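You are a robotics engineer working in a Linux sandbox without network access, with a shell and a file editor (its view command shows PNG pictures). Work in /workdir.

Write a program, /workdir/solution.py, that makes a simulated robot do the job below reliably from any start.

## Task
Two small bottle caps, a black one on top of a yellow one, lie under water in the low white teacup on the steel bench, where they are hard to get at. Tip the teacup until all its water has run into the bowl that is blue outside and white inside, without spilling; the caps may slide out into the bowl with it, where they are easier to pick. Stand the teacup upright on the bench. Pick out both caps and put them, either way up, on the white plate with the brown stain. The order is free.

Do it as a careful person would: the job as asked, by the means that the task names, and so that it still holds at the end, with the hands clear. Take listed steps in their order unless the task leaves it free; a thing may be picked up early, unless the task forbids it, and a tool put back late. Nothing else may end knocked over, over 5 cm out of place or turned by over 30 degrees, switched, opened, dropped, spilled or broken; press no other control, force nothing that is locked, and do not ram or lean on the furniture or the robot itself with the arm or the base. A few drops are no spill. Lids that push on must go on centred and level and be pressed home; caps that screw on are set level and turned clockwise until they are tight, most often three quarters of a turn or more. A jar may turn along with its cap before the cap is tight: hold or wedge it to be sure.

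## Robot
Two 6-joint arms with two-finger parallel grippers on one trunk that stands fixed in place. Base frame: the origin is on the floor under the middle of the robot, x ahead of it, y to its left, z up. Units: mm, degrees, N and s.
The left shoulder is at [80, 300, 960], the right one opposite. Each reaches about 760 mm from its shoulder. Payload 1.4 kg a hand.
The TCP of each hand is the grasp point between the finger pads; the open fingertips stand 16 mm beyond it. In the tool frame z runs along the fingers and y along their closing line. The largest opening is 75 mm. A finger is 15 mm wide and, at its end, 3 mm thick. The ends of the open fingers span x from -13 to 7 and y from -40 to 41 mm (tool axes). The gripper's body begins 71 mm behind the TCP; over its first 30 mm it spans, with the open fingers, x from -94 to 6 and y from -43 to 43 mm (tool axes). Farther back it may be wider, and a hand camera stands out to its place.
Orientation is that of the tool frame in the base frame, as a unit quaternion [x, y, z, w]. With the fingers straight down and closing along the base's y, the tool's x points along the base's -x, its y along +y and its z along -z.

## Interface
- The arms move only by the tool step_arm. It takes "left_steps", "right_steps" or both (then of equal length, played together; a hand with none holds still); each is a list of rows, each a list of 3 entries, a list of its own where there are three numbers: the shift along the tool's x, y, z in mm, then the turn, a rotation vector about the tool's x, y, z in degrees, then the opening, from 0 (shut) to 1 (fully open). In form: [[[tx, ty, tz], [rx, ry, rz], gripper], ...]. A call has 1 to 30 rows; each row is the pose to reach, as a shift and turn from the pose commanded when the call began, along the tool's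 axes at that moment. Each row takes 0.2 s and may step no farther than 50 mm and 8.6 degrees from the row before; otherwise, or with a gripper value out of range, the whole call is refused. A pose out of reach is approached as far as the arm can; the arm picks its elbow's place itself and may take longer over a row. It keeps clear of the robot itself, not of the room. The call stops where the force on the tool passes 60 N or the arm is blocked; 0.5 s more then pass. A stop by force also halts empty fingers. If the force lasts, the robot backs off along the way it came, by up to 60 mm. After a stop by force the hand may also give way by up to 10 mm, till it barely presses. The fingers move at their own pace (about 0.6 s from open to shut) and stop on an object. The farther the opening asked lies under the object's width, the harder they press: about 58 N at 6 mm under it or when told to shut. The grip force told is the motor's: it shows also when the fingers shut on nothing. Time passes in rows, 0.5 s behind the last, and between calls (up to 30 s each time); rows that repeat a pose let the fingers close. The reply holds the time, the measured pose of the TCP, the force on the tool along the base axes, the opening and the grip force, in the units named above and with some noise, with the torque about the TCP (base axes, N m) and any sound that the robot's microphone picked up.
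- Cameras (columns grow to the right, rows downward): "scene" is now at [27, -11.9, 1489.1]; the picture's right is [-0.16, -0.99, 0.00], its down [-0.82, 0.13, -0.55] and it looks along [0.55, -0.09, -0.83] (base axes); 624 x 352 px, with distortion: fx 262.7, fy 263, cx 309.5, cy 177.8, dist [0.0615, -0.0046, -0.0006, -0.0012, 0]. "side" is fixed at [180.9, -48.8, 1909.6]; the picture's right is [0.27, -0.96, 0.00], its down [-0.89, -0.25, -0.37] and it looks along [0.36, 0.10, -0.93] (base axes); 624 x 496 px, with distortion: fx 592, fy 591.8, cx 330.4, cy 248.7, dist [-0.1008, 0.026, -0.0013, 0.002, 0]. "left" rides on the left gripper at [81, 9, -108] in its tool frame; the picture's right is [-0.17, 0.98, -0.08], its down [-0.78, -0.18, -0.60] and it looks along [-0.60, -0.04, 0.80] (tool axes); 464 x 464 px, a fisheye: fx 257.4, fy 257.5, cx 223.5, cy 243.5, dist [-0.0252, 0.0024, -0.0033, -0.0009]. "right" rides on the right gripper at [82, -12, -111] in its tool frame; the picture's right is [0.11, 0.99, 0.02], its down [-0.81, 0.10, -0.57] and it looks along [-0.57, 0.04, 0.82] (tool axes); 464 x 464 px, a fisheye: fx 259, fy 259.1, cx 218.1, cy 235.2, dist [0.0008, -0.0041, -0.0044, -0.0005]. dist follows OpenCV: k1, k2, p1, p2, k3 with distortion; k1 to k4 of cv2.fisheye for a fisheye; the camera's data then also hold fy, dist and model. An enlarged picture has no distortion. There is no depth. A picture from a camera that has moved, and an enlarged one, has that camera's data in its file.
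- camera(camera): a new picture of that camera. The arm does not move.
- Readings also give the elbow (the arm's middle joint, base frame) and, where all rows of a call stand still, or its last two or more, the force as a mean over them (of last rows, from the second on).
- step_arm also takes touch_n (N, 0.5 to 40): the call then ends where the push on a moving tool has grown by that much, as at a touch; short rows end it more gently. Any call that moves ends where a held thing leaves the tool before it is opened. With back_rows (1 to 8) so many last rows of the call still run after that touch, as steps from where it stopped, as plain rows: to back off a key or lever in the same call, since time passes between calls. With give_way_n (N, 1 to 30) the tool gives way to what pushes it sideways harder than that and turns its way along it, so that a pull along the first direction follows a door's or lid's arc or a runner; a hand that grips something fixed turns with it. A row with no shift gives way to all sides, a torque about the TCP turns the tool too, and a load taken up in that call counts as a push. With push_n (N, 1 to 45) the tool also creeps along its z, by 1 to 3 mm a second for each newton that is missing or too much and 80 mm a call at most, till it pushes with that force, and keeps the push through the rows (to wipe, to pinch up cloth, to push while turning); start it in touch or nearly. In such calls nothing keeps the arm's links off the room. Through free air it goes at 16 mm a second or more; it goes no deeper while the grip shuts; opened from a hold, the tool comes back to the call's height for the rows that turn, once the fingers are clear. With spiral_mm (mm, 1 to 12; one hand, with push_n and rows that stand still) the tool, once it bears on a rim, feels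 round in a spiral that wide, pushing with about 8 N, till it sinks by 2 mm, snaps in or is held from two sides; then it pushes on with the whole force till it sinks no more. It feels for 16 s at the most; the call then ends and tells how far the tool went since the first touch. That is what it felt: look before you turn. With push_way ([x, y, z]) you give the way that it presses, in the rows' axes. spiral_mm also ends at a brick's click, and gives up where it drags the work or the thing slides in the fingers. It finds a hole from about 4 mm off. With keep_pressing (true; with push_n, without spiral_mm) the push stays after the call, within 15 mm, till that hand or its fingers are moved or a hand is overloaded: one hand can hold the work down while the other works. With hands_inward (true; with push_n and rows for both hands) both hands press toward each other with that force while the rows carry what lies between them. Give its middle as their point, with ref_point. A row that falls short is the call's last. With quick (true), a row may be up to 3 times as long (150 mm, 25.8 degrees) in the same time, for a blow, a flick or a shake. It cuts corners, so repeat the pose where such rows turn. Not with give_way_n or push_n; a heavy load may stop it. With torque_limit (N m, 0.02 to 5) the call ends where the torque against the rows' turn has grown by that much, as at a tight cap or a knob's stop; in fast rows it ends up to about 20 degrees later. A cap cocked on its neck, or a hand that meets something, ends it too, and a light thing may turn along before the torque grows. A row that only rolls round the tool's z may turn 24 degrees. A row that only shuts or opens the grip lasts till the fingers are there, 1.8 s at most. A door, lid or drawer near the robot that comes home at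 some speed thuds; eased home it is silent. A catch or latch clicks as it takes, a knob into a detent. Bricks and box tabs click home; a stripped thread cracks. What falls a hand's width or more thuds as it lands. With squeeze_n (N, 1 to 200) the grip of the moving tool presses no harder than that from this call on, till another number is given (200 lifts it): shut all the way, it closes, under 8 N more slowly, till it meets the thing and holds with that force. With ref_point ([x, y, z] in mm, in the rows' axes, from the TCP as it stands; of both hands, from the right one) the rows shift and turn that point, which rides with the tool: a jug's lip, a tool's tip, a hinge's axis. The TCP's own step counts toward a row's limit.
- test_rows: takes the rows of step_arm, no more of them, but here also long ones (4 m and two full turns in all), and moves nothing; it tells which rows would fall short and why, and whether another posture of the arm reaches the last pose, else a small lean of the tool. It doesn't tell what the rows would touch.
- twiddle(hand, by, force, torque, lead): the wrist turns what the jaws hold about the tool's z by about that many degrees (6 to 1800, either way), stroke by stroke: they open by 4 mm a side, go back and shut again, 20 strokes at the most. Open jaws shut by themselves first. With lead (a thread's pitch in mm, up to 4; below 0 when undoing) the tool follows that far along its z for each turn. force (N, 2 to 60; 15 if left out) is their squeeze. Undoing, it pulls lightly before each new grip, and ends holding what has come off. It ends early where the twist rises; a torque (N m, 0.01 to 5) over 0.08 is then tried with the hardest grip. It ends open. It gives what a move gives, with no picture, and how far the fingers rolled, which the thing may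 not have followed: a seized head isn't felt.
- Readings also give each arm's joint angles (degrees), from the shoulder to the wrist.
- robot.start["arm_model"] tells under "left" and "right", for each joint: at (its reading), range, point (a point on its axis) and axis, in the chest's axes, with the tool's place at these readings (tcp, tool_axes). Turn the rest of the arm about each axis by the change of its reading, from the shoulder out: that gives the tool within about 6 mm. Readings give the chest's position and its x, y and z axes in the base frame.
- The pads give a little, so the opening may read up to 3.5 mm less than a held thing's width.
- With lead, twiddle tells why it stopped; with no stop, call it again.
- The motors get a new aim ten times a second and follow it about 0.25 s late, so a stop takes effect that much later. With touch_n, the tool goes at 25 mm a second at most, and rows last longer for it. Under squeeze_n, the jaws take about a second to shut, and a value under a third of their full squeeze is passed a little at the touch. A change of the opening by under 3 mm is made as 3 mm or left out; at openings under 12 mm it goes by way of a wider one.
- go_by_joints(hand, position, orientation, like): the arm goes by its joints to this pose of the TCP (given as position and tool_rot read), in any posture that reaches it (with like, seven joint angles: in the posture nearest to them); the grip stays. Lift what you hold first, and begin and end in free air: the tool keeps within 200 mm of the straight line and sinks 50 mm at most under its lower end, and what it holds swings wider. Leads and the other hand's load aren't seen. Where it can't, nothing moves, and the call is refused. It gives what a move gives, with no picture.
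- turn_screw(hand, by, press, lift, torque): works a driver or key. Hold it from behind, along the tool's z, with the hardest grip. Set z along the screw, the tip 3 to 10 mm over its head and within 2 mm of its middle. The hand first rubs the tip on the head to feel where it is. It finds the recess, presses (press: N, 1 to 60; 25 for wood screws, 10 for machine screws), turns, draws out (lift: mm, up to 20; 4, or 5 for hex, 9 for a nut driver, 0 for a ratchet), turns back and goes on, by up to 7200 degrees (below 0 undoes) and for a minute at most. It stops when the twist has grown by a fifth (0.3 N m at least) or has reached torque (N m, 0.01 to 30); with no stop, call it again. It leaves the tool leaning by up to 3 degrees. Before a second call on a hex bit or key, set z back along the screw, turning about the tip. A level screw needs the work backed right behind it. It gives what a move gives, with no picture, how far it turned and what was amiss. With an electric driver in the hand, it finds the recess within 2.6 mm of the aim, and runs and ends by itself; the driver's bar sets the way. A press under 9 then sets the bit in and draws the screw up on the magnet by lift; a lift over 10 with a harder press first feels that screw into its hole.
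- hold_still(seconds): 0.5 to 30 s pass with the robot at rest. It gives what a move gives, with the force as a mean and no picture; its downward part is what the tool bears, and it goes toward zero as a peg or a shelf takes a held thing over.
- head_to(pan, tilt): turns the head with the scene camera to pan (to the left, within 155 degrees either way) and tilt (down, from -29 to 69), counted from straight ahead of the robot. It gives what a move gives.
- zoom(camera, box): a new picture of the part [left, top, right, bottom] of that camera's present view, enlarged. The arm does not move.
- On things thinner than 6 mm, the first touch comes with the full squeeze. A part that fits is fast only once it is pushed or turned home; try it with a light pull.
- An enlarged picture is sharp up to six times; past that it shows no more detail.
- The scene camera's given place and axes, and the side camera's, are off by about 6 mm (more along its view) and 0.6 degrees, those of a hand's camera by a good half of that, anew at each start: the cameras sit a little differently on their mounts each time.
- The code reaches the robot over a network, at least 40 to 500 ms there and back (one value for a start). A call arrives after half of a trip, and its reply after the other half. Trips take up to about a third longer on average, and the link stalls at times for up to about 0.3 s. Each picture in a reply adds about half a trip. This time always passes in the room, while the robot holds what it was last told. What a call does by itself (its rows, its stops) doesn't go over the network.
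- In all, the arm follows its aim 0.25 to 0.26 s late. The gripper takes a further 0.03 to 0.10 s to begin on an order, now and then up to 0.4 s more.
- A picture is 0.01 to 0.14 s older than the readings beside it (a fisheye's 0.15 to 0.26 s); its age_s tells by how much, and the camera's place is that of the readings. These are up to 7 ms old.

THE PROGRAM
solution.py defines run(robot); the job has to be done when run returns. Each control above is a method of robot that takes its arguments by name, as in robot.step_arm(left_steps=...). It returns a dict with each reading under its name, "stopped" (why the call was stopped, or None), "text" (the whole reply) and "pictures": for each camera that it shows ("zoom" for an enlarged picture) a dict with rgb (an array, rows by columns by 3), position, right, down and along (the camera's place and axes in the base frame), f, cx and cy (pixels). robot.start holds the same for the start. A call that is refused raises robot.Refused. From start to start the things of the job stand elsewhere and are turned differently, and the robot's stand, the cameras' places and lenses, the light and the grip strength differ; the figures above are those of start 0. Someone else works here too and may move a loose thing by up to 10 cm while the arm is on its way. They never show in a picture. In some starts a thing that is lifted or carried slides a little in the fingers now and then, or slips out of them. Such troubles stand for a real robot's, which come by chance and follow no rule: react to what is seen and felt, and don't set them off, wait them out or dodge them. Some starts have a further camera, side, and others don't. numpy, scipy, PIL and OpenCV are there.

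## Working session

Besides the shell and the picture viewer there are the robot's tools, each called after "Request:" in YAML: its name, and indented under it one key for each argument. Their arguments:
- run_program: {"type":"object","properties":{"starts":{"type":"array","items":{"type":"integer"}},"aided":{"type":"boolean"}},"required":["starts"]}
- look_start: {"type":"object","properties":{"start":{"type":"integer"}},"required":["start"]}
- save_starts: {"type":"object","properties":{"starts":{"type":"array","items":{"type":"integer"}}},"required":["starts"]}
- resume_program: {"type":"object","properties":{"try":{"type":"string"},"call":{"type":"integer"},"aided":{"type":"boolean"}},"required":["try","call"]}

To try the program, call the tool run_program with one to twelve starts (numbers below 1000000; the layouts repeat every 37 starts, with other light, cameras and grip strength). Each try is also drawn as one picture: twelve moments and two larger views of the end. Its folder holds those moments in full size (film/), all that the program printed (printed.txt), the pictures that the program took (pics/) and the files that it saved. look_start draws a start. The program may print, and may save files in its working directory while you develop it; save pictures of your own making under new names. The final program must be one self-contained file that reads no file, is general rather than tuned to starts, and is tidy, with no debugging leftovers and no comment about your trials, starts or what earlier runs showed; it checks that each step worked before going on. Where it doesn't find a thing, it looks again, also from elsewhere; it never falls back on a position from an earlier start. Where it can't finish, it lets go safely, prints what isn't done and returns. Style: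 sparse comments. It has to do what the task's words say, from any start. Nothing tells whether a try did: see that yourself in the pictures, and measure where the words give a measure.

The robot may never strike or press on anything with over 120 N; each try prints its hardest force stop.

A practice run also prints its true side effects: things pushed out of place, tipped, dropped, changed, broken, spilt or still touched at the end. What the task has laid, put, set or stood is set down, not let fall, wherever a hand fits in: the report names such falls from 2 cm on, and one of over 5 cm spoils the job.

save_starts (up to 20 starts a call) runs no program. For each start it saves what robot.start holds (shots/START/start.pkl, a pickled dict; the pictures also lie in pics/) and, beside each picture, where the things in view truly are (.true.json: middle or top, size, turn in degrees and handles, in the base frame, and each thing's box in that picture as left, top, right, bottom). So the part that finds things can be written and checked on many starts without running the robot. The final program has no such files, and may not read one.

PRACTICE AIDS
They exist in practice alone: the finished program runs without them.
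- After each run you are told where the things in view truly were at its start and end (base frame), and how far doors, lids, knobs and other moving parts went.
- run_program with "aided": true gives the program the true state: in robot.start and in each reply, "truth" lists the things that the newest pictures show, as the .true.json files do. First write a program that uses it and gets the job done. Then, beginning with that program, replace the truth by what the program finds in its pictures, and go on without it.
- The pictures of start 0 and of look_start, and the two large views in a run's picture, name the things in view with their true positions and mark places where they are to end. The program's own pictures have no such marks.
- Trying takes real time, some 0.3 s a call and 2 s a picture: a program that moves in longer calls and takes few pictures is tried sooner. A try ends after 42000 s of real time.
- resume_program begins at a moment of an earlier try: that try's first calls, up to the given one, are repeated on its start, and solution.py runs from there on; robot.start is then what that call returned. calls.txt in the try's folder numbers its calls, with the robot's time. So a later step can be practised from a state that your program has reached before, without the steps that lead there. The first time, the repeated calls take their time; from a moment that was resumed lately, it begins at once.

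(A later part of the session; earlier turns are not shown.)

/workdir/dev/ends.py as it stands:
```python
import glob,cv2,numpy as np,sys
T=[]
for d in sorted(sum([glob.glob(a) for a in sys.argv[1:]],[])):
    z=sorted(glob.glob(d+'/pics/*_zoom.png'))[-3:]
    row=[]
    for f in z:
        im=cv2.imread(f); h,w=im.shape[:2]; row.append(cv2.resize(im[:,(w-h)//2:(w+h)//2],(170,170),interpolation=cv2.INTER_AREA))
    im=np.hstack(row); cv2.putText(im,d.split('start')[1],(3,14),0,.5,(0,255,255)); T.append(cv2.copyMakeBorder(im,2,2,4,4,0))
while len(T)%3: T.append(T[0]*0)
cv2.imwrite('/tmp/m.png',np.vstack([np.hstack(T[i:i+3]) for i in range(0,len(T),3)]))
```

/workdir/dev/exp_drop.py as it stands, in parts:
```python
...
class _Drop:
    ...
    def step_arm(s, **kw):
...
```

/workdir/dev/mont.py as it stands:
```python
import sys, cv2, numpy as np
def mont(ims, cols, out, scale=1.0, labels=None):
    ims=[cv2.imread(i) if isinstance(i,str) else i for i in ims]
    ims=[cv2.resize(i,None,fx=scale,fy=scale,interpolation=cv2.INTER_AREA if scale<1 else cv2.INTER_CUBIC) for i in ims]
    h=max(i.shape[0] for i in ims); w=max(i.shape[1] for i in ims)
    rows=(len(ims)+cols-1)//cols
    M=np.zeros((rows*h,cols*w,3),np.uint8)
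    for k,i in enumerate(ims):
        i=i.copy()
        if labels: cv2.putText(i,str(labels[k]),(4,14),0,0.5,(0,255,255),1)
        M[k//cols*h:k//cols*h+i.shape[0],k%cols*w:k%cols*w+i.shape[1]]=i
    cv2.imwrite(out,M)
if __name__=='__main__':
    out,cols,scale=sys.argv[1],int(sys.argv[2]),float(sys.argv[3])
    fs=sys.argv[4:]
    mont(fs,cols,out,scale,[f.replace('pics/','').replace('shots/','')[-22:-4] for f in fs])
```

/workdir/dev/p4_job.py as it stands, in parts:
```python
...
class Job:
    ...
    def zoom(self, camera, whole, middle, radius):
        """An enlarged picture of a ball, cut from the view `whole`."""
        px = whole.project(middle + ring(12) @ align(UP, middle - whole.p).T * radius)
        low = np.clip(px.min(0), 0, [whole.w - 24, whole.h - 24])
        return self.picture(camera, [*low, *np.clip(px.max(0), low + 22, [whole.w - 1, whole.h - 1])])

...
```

View /tmp/m.png

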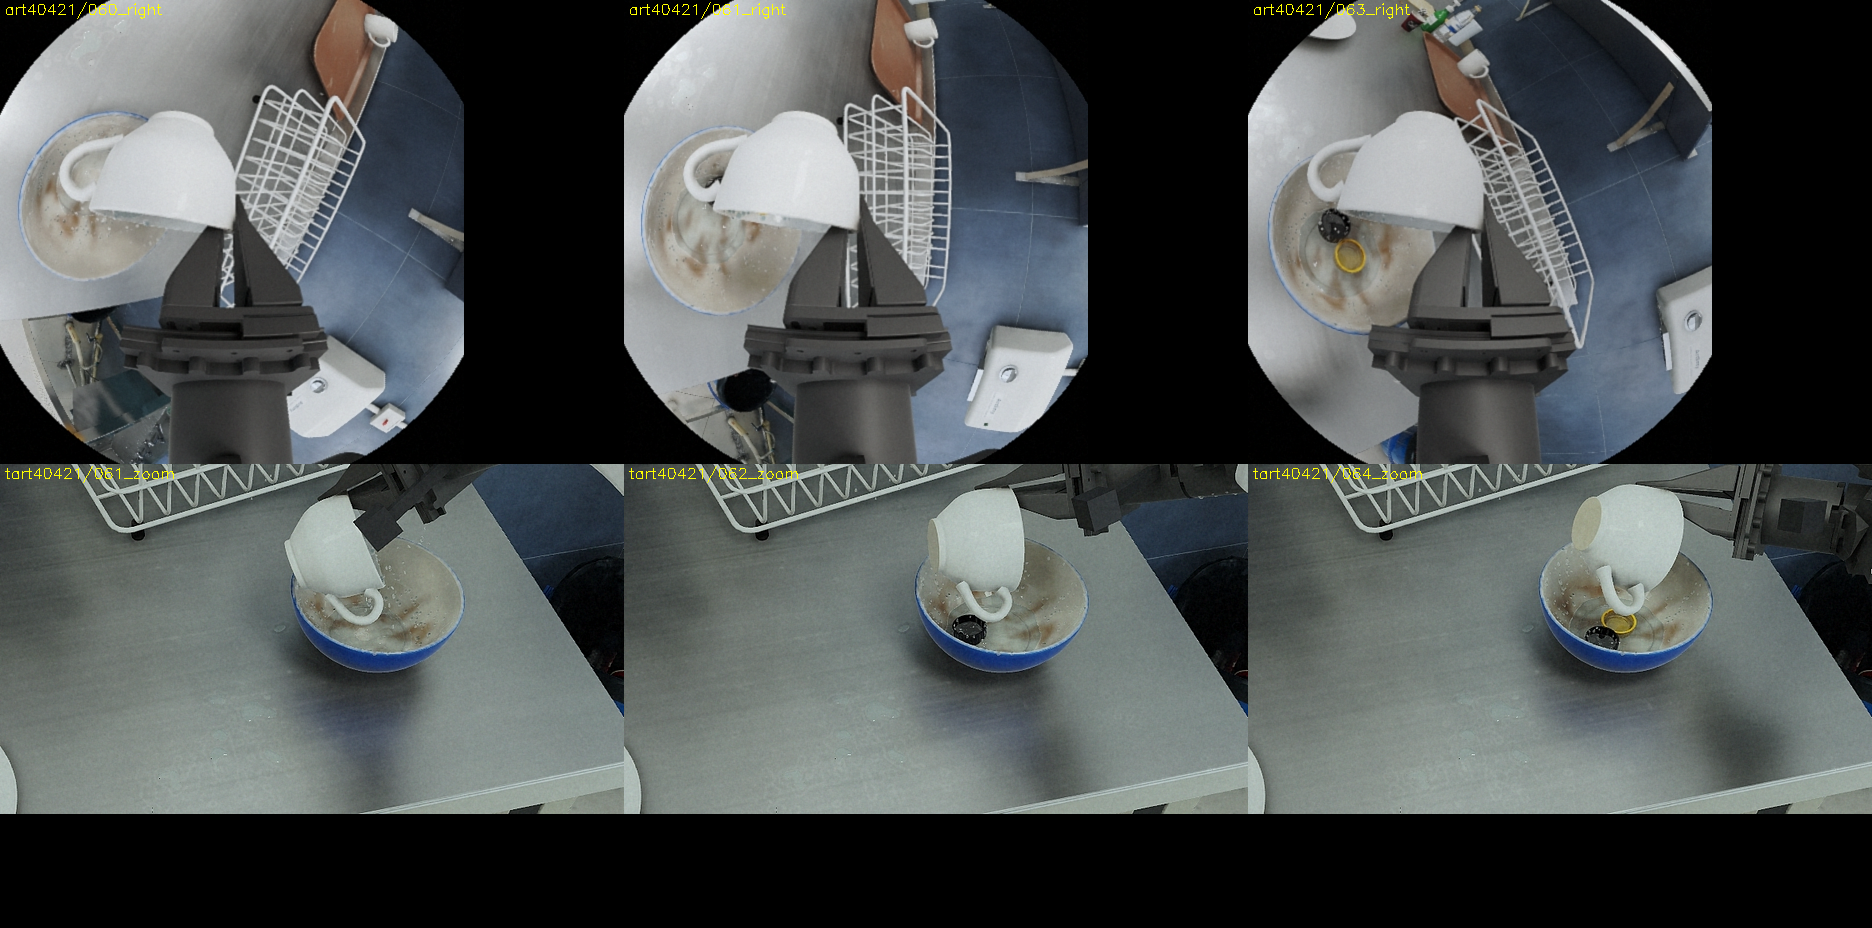

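```bash
cd /workdir && R=runs/041_start40421/pics; python3 - <<'E'
import cv2,numpy as np
R='/workdir/runs/041_start40421/pics/'
def f(n):
    im=cv2.imread(R+n+'_zoom.png'); im=cv2.resize(im,(624,350)).astype(np.float32)
    im=cv2.GaussianBlur(im,(0,0),0.8); b=cv2.GaussianBlur(im,(0,0),14); im=np.clip(b+3.5*(im-b),0,255).astype(np.uint8)
    cv2.putText(im,n,(5,20),0,0.7,(0,255,255),2); return im
cv2.imwrite('/tmp/m.png',np.vstack([np.hstack([f(n) for n in r]) for r in (('008','035','078'),('009','036','079'))]))
E
```

```text
(no output)
```

View /tmp/m.png

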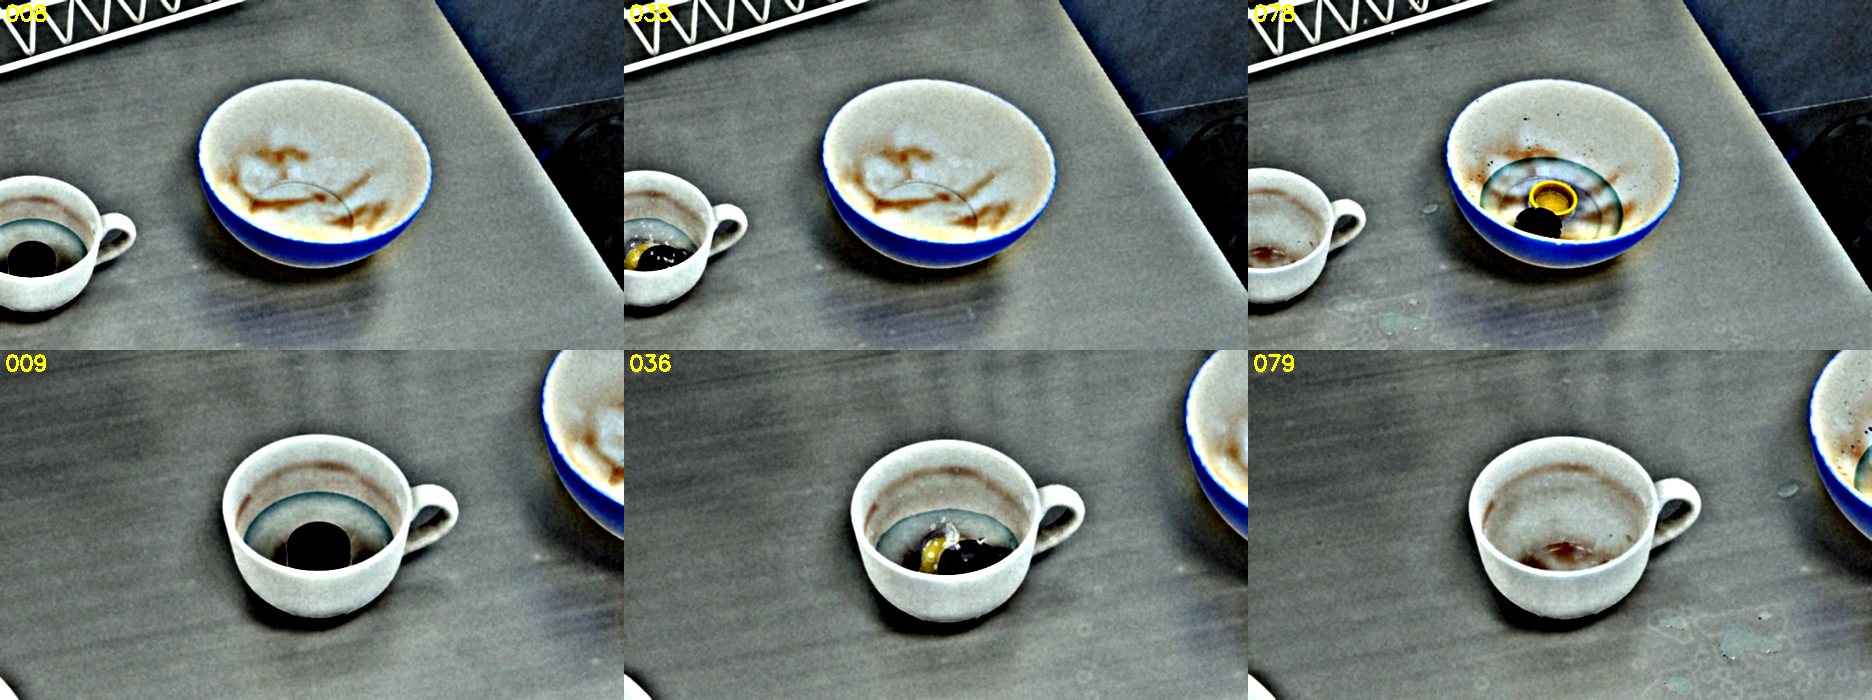

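```bash
cd /workdir && cp runs/050_start40421/solution.py solution.py
```

```text
(no output)
```

Request:
resume_program:
  try: "041_start40421"
  call: 36
  aided: true

```text
start 40421: the program ran to its end; ended at 78 s after 2 calls; force stops 0; side effects: used teacup is still touched; picture: runs/053_start40421/film.png
truly, at the start (base frame, mm): used teacup middle [568.0, -84.0, 874.0], turned -85.0 degrees; used bowl middle [595.0, -259.0, 877.0], turned 85.0 degrees; steel bench top top [744.0, 364.0, 843.0], turned -85.0 degrees; drink bottle cap middle [567.0, -72.0, 869.0], turned -85.0 degrees; used plate middle [463.0, 163.0, 853.0], turned 68.0 degrees; steel bench drawer middle [575.0, 350.0, 702.0], slid to 0.0 (shut 0.0, open 605.0); used paper cup middle [719.0, 447.0, 873.0], turned -72.0 degrees; used fork middle [455.0, 702.0, 854.0], turned -85.0 degrees; used teaspoon middle [579.0, 686.0, 850.0], turned -45.0 degrees
truly, at the end (base frame, mm): used teacup middle [575.0, -72.0, 889.0], turned -83.0 degrees; used bowl middle [595.0, -259.0, 877.0], turned 85.0 degrees; steel bench top top [744.0, 364.0, 843.0], turned -85.0 degrees; used plate middle [463.0, 163.0, 853.0], turned 68.0 degrees; used fork middle [455.0, 702.0, 854.0], turned -85.0 degrees; dish brush middle [390.0, 897.0, 863.0], turned -85.0 degrees; steel bench drawer middle [575.0, 350.0, 702.0], slid to 0.0 (shut 0.0, open 605.0); used teaspoon middle [579.0, 686.0, 850.0], turned -45.0 degrees; dish rack middle [954.0, -197.0, 906.0], turned -74.0 degrees
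truly, parts that move: steel bench drawer slides from 0 (shut) to 605 (open) mm: 0 at the start, 0 to 0 on the way, 0 at the end
[('used teacup', [575.0, -72.0, 889.0], 9)]
```

Request:
resume_program:
  try: "041_start40421"
  call: 40
  aided: true

```text
start 40421: the program ran to its end; ended at 91 s after 2 calls; force stops 0; side effects: used teacup tipped; used teacup is still touched; picture: runs/054_start40421/film.png
truly, at the start (base frame, mm): used teacup middle [568.0, -84.0, 874.0], turned -85.0 degrees; used bowl middle [595.0, -259.0, 877.0], turned 85.0 degrees; steel bench top top [744.0, 364.0, 843.0], turned -85.0 degrees; drink bottle cap middle [567.0, -72.0, 869.0], turned -85.0 degrees; used plate middle [463.0, 163.0, 853.0], turned 68.0 degrees; steel bench drawer middle [575.0, 350.0, 702.0], slid to 0.0 (shut 0.0, open 605.0); used paper cup middle [719.0, 447.0, 873.0], turned -72.0 degrees; used fork middle [455.0, 702.0, 854.0], turned -85.0 degrees; used teaspoon middle [579.0, 686.0, 850.0], turned -45.0 degrees
truly, at the end (base frame, mm): used teacup middle [586.0, -207.0, 962.0], turned -154.0 degrees; used bowl middle [595.0, -259.0, 877.0], turned 85.0 degrees; steel bench top top [744.0, 364.0, 843.0], turned -85.0 degrees; used plate middle [463.0, 163.0, 853.0], turned 68.0 degrees; used fork middle [455.0, 702.0, 854.0], turned -85.0 degrees; dish rack middle [954.0, -197.0, 906.0], turned -74.0 degrees; dish brush middle [390.0, 897.0, 863.0], turned -85.0 degrees; used teaspoon middle [579.0, 686.0, 850.0], turned -45.0 degrees
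truly, parts that move: steel bench drawer slides from 0 (shut) to 605 (open) mm: 0 at the start, 0 to 0 on the way, 0 at the end
[('used teacup', [586.0, -207.0, 962.0], 40)]
```

```bash
cd /workdir && cp dev/final_041.py solution.py && python3 - <<'E'
import cv2,numpy as np,glob
def f(d):
    im=cv2.imread(sorted(glob.glob(d+'/pics/*_zoom.png'))[-1]); im=cv2.resize(im,(624,350))[:,100:520].astype(np.float32)
    im=cv2.GaussianBlur(im,(0,0),0.7); b=cv2.GaussianBlur(im,(0,0),14); im=np.clip(b+2.5*(im-b),0,255).astype(np.uint8)
    cv2.putText(im,d[5:8],(5,20),0,0.7,(0,255,255),2); return cv2.resize(im,None,fx=1.3,fy=1.3)
cv2.imwrite('/tmp/m.png',np.hstack([f('runs/%s_start40421'%n) for n in ('053','054','050')]))
E
```

```text
(no output)
```

View /tmp/m.png

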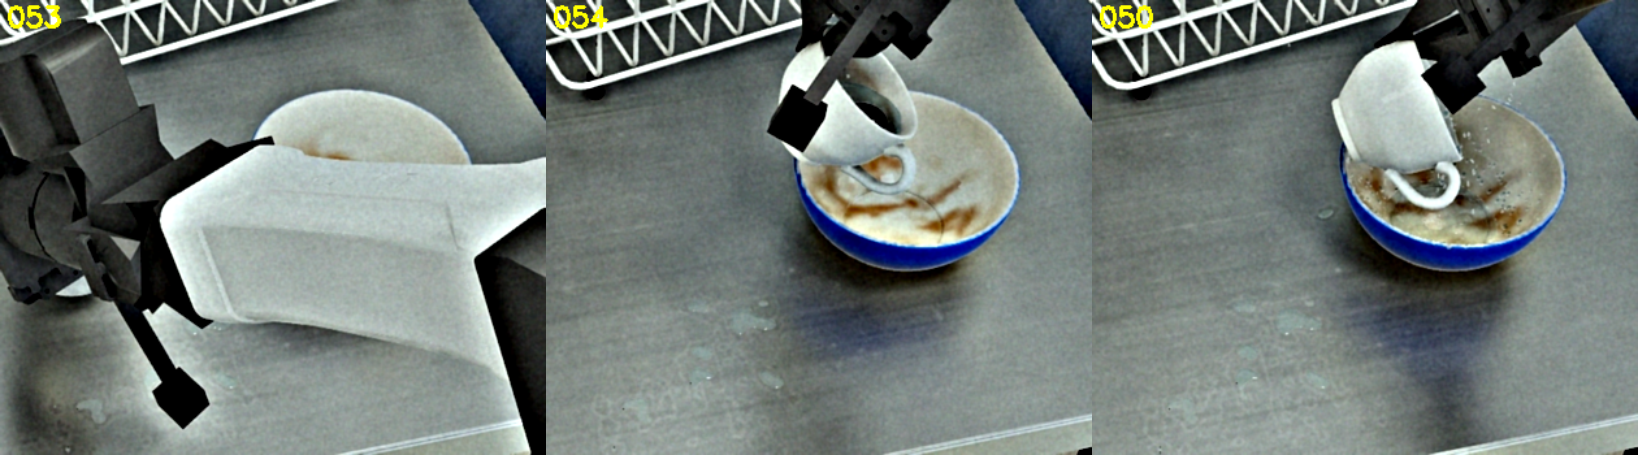

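```bash
cd /workdir; cat > solution.py <<'E'
import numpy as np
from scipy.spatial.transform import Rotation
def run(robot):
    R = Rotation.from_quat(robot.start['right_tool_rot']).as_matrix()
    def show(tag, s):
        r = robot.camera(camera='right')
        print(tag, s['right_finger_gap'], s['right_grip_force'], s['right_position'], [(t['centre'], t.get('tilt')) for t in r.get('truth', []) if 'teacup' in t['name']])
    for n in (30, 20, 13, 8, 5):
        show(n, robot.step_arm(right_steps=[[[0, 0, 0], [0, 0, 0], 0]] * 2, squeeze_n=n))
    show('open', robot.step_arm(right_steps=[[[0, 0, 0], [0, 0, 0], 26 / 75]] * 5, squeeze_n=200))
    robot.step_arm(right_steps=[[(R.T @ [0, 0, 8 * k]).tolist(), [0, 0, 0], 26 / 75] for k in range(1, 12)])
    robot.step_arm(right_steps=[[(R.T @ [0, -12 * k, 2 * k]).tolist(), [0, 0, 0], 26 / 75] for k in range(1, 21)])
    robot.zoom(camera='scene', box=[270, 115, 370, 200])
    r = robot.zoom(camera='scene', box=[288, 120, 338, 155])
    print([(t['name'], t['centre'], t.get('tilt')) for t in r.get('truth', []) if 'cap' in t['name'] or 'lid' in t['name'] or 'teacup' in t['name']])
E
```

```text
(no output)
```

Request:
resume_program:
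  try: "041_start40421"
  call: 20
  aided: true

```text
start 40421: the program ran to its end; ended at 64 s after 16 calls; force stops 0; side effects: none; picture: runs/055_start40421/film.png
truly, at the start (base frame, mm): used teacup middle [568.0, -84.0, 874.0], turned -85.0 degrees; used bowl middle [595.0, -259.0, 877.0], turned 85.0 degrees; steel bench top top [744.0, 364.0, 843.0], turned -85.0 degrees; drink bottle cap middle [567.0, -72.0, 869.0], turned -85.0 degrees; used plate middle [463.0, 163.0, 853.0], turned 68.0 degrees; steel bench drawer middle [575.0, 350.0, 702.0], slid to 0.0 (shut 0.0, open 605.0); used paper cup middle [719.0, 447.0, 873.0], turned -72.0 degrees; used fork middle [455.0, 702.0, 854.0], turned -85.0 degrees; used teaspoon middle [579.0, 686.0, 850.0], turned -45.0 degrees
truly, at the end (base frame, mm): used teacup middle [575.0, -79.0, 874.0], turned -77.0 degrees; used bowl middle [595.0, -259.0, 877.0], turned 85.0 degrees; steel bench top top [744.0, 364.0, 843.0], turned -85.0 degrees; used plate middle [463.0, 163.0, 853.0], turned 68.0 degrees; used fork middle [455.0, 702.0, 854.0], turned -85.0 degrees; dish brush middle [390.0, 897.0, 863.0], turned -85.0 degrees; used teaspoon middle [579.0, 686.0, 850.0], turned -45.0 degrees; dish rack middle [954.0, -197.0, 906.0], turned -74.0 degrees
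truly, parts that move: steel bench drawer slides from 0 (shut) to 605 (open) mm: 0 at the start, 0 to 0 on the way, 0 at the end
30 5.4 30.4 [551.2, -40.4, 893.6] [([573.0, -80.0, 877.0], 12)]
20 5.8 18.1 [551.3, -40.2, 893.6] [([573.0, -80.0, 877.0], 12)]
13 5.8 12.0 [551.4, -40.1, 893.5] [([573.0, -80.0, 877.0], 12)]
8 5.8 12.3 [551.4, -40.1, 893.5] [([573.0, -80.0, 877.0], 12)]
5 5.8 6.3 [551.6, -40.4, 893.5] [([574.0, -80.0, 877.0], 12)]
open 25.9 0.0 [551.7, -40.6, 893.5] [([576.0, -79.0, 874.0], 0)]
[('used teacup', [575.0, -79.0, 874.0], 0)]
```

```bash
cd /workdir && cp dev/final_041.py solution.py && python3 dev/mont.py /tmp/m.png 2 1.0 $(ls runs/055_start40421/pics/*_zoom.png | tail -2)
```

```text
(no output)
```

View /tmp/m.png

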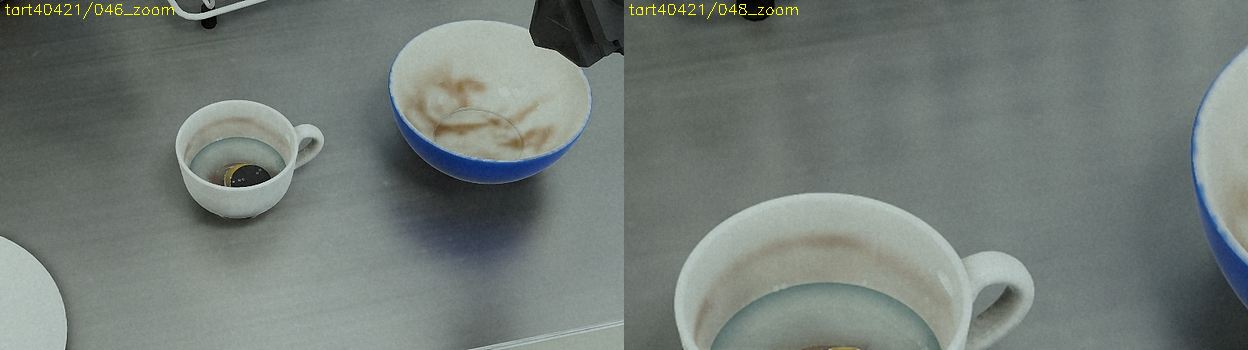

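```bash
cd /workdir; md5sum solution.py runs/041_start102144/solution.py; cat runs/041_*/printed.txt; python3 dev/ends.py 'runs/041_*'; for d in runs/041_*; do echo $d $(ls $d/pics/*_right.png | wc -l) $(ls $d/pics/*_scene.png | wc -l); done; python3 dev/mont.py /tmp/n.png 10 0.42 $(for s in 102144 463678 825572 155102 764238; do ls runs/041_start$s/pics/*_right.png | tail -10; done)
```

```text
001d57fa555f5b900407976b306bdc32  solution.py
001d57fa555f5b900407976b306bdc32  runs/041_start102144/solution.py
runs/041_start102144 12 6
runs/041_start109164 11 6
runs/041_start155102 11 6
runs/041_start241464 11 6
runs/041_start266925 11 6
runs/041_start310932 11 6
runs/041_start40421 12 7
runs/041_start448492 11 6
runs/041_start463678 11 6
runs/041_start764238 11 6
runs/041_start813615 11 6
runs/041_start825572 11 6
```

View /tmp/m.png

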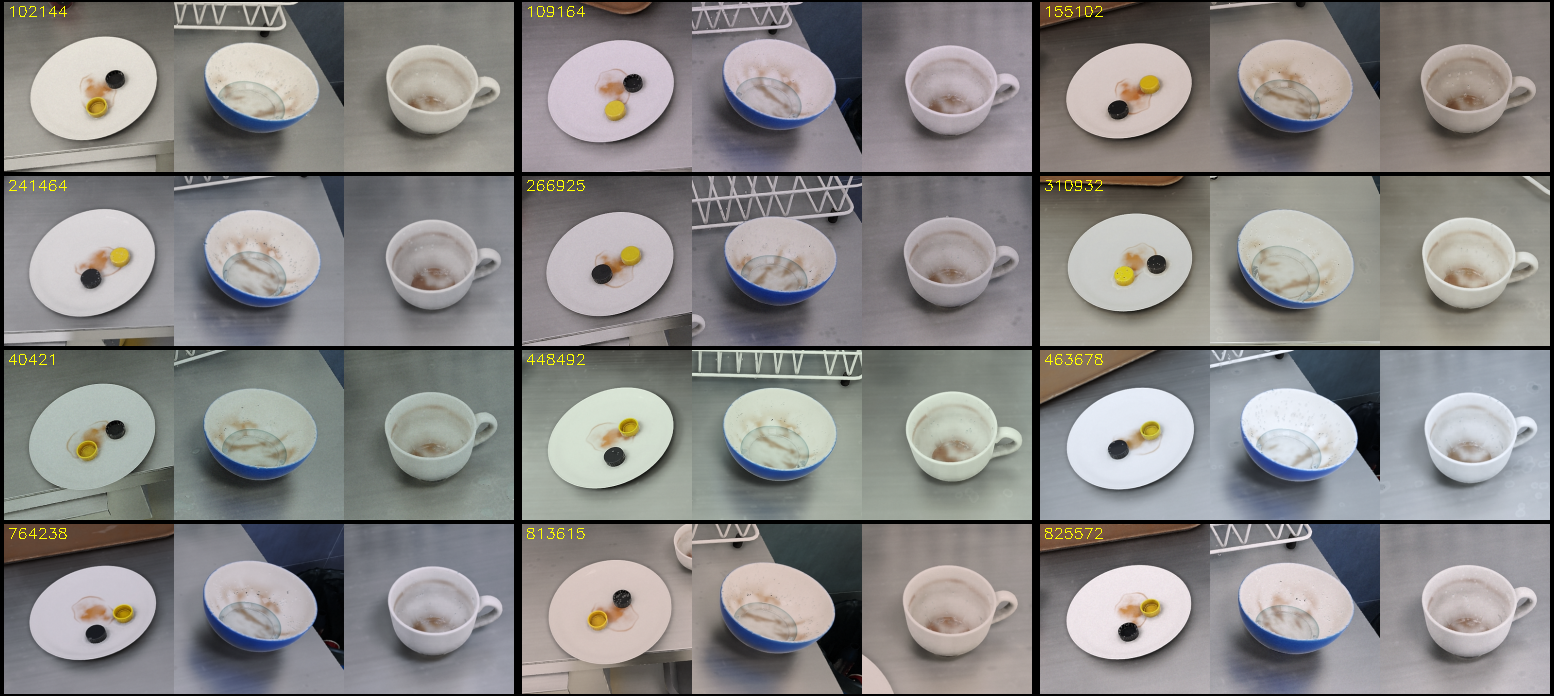

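View /tmp/n.png

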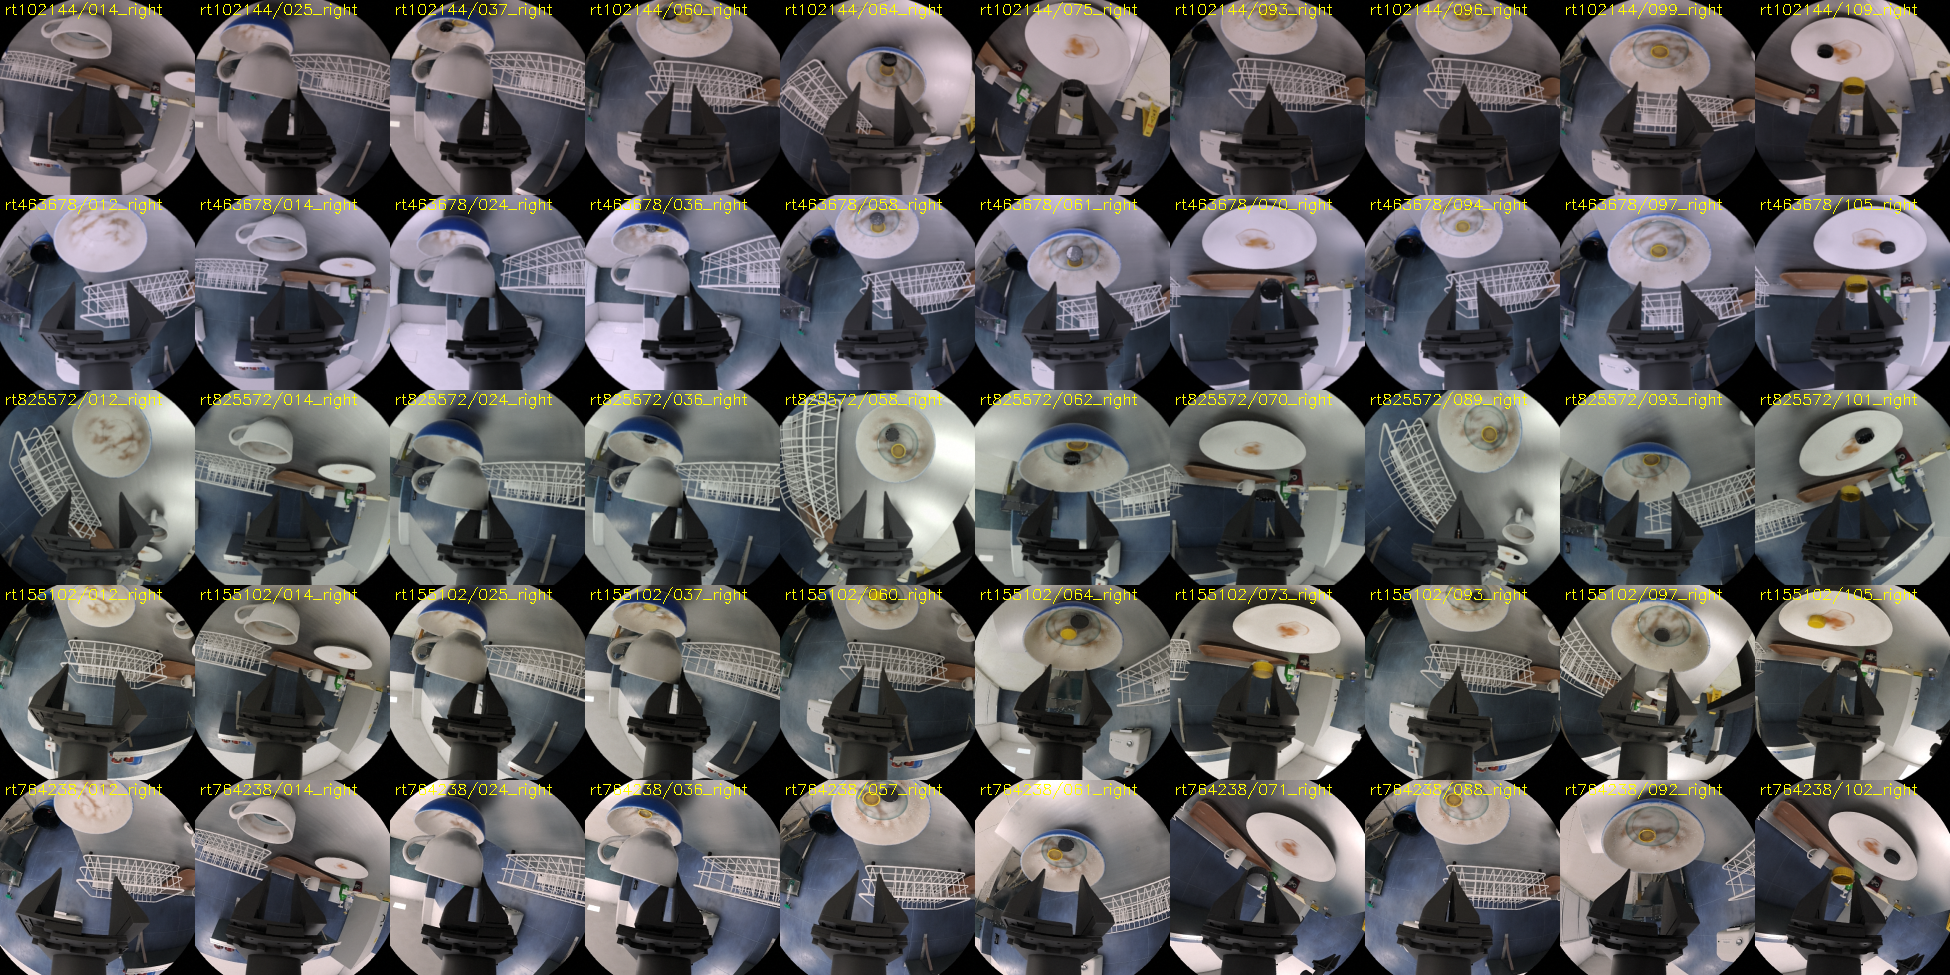

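```bash
cd /workdir && md5sum solution.py dev/final_041.py && python3 -m py_compile solution.py && echo compiled && wc -l solution.py && grep -nE "open\(|truth|pickle|imwrite|\.save\(|np\.load" solution.py; echo "grep rc=$?"
```

```text
001d57fa555f5b900407976b306bdc32  solution.py
001d57fa555f5b900407976b306bdc32  dev/final_041.py
compiled
1280 solution.py
grep rc=1
```

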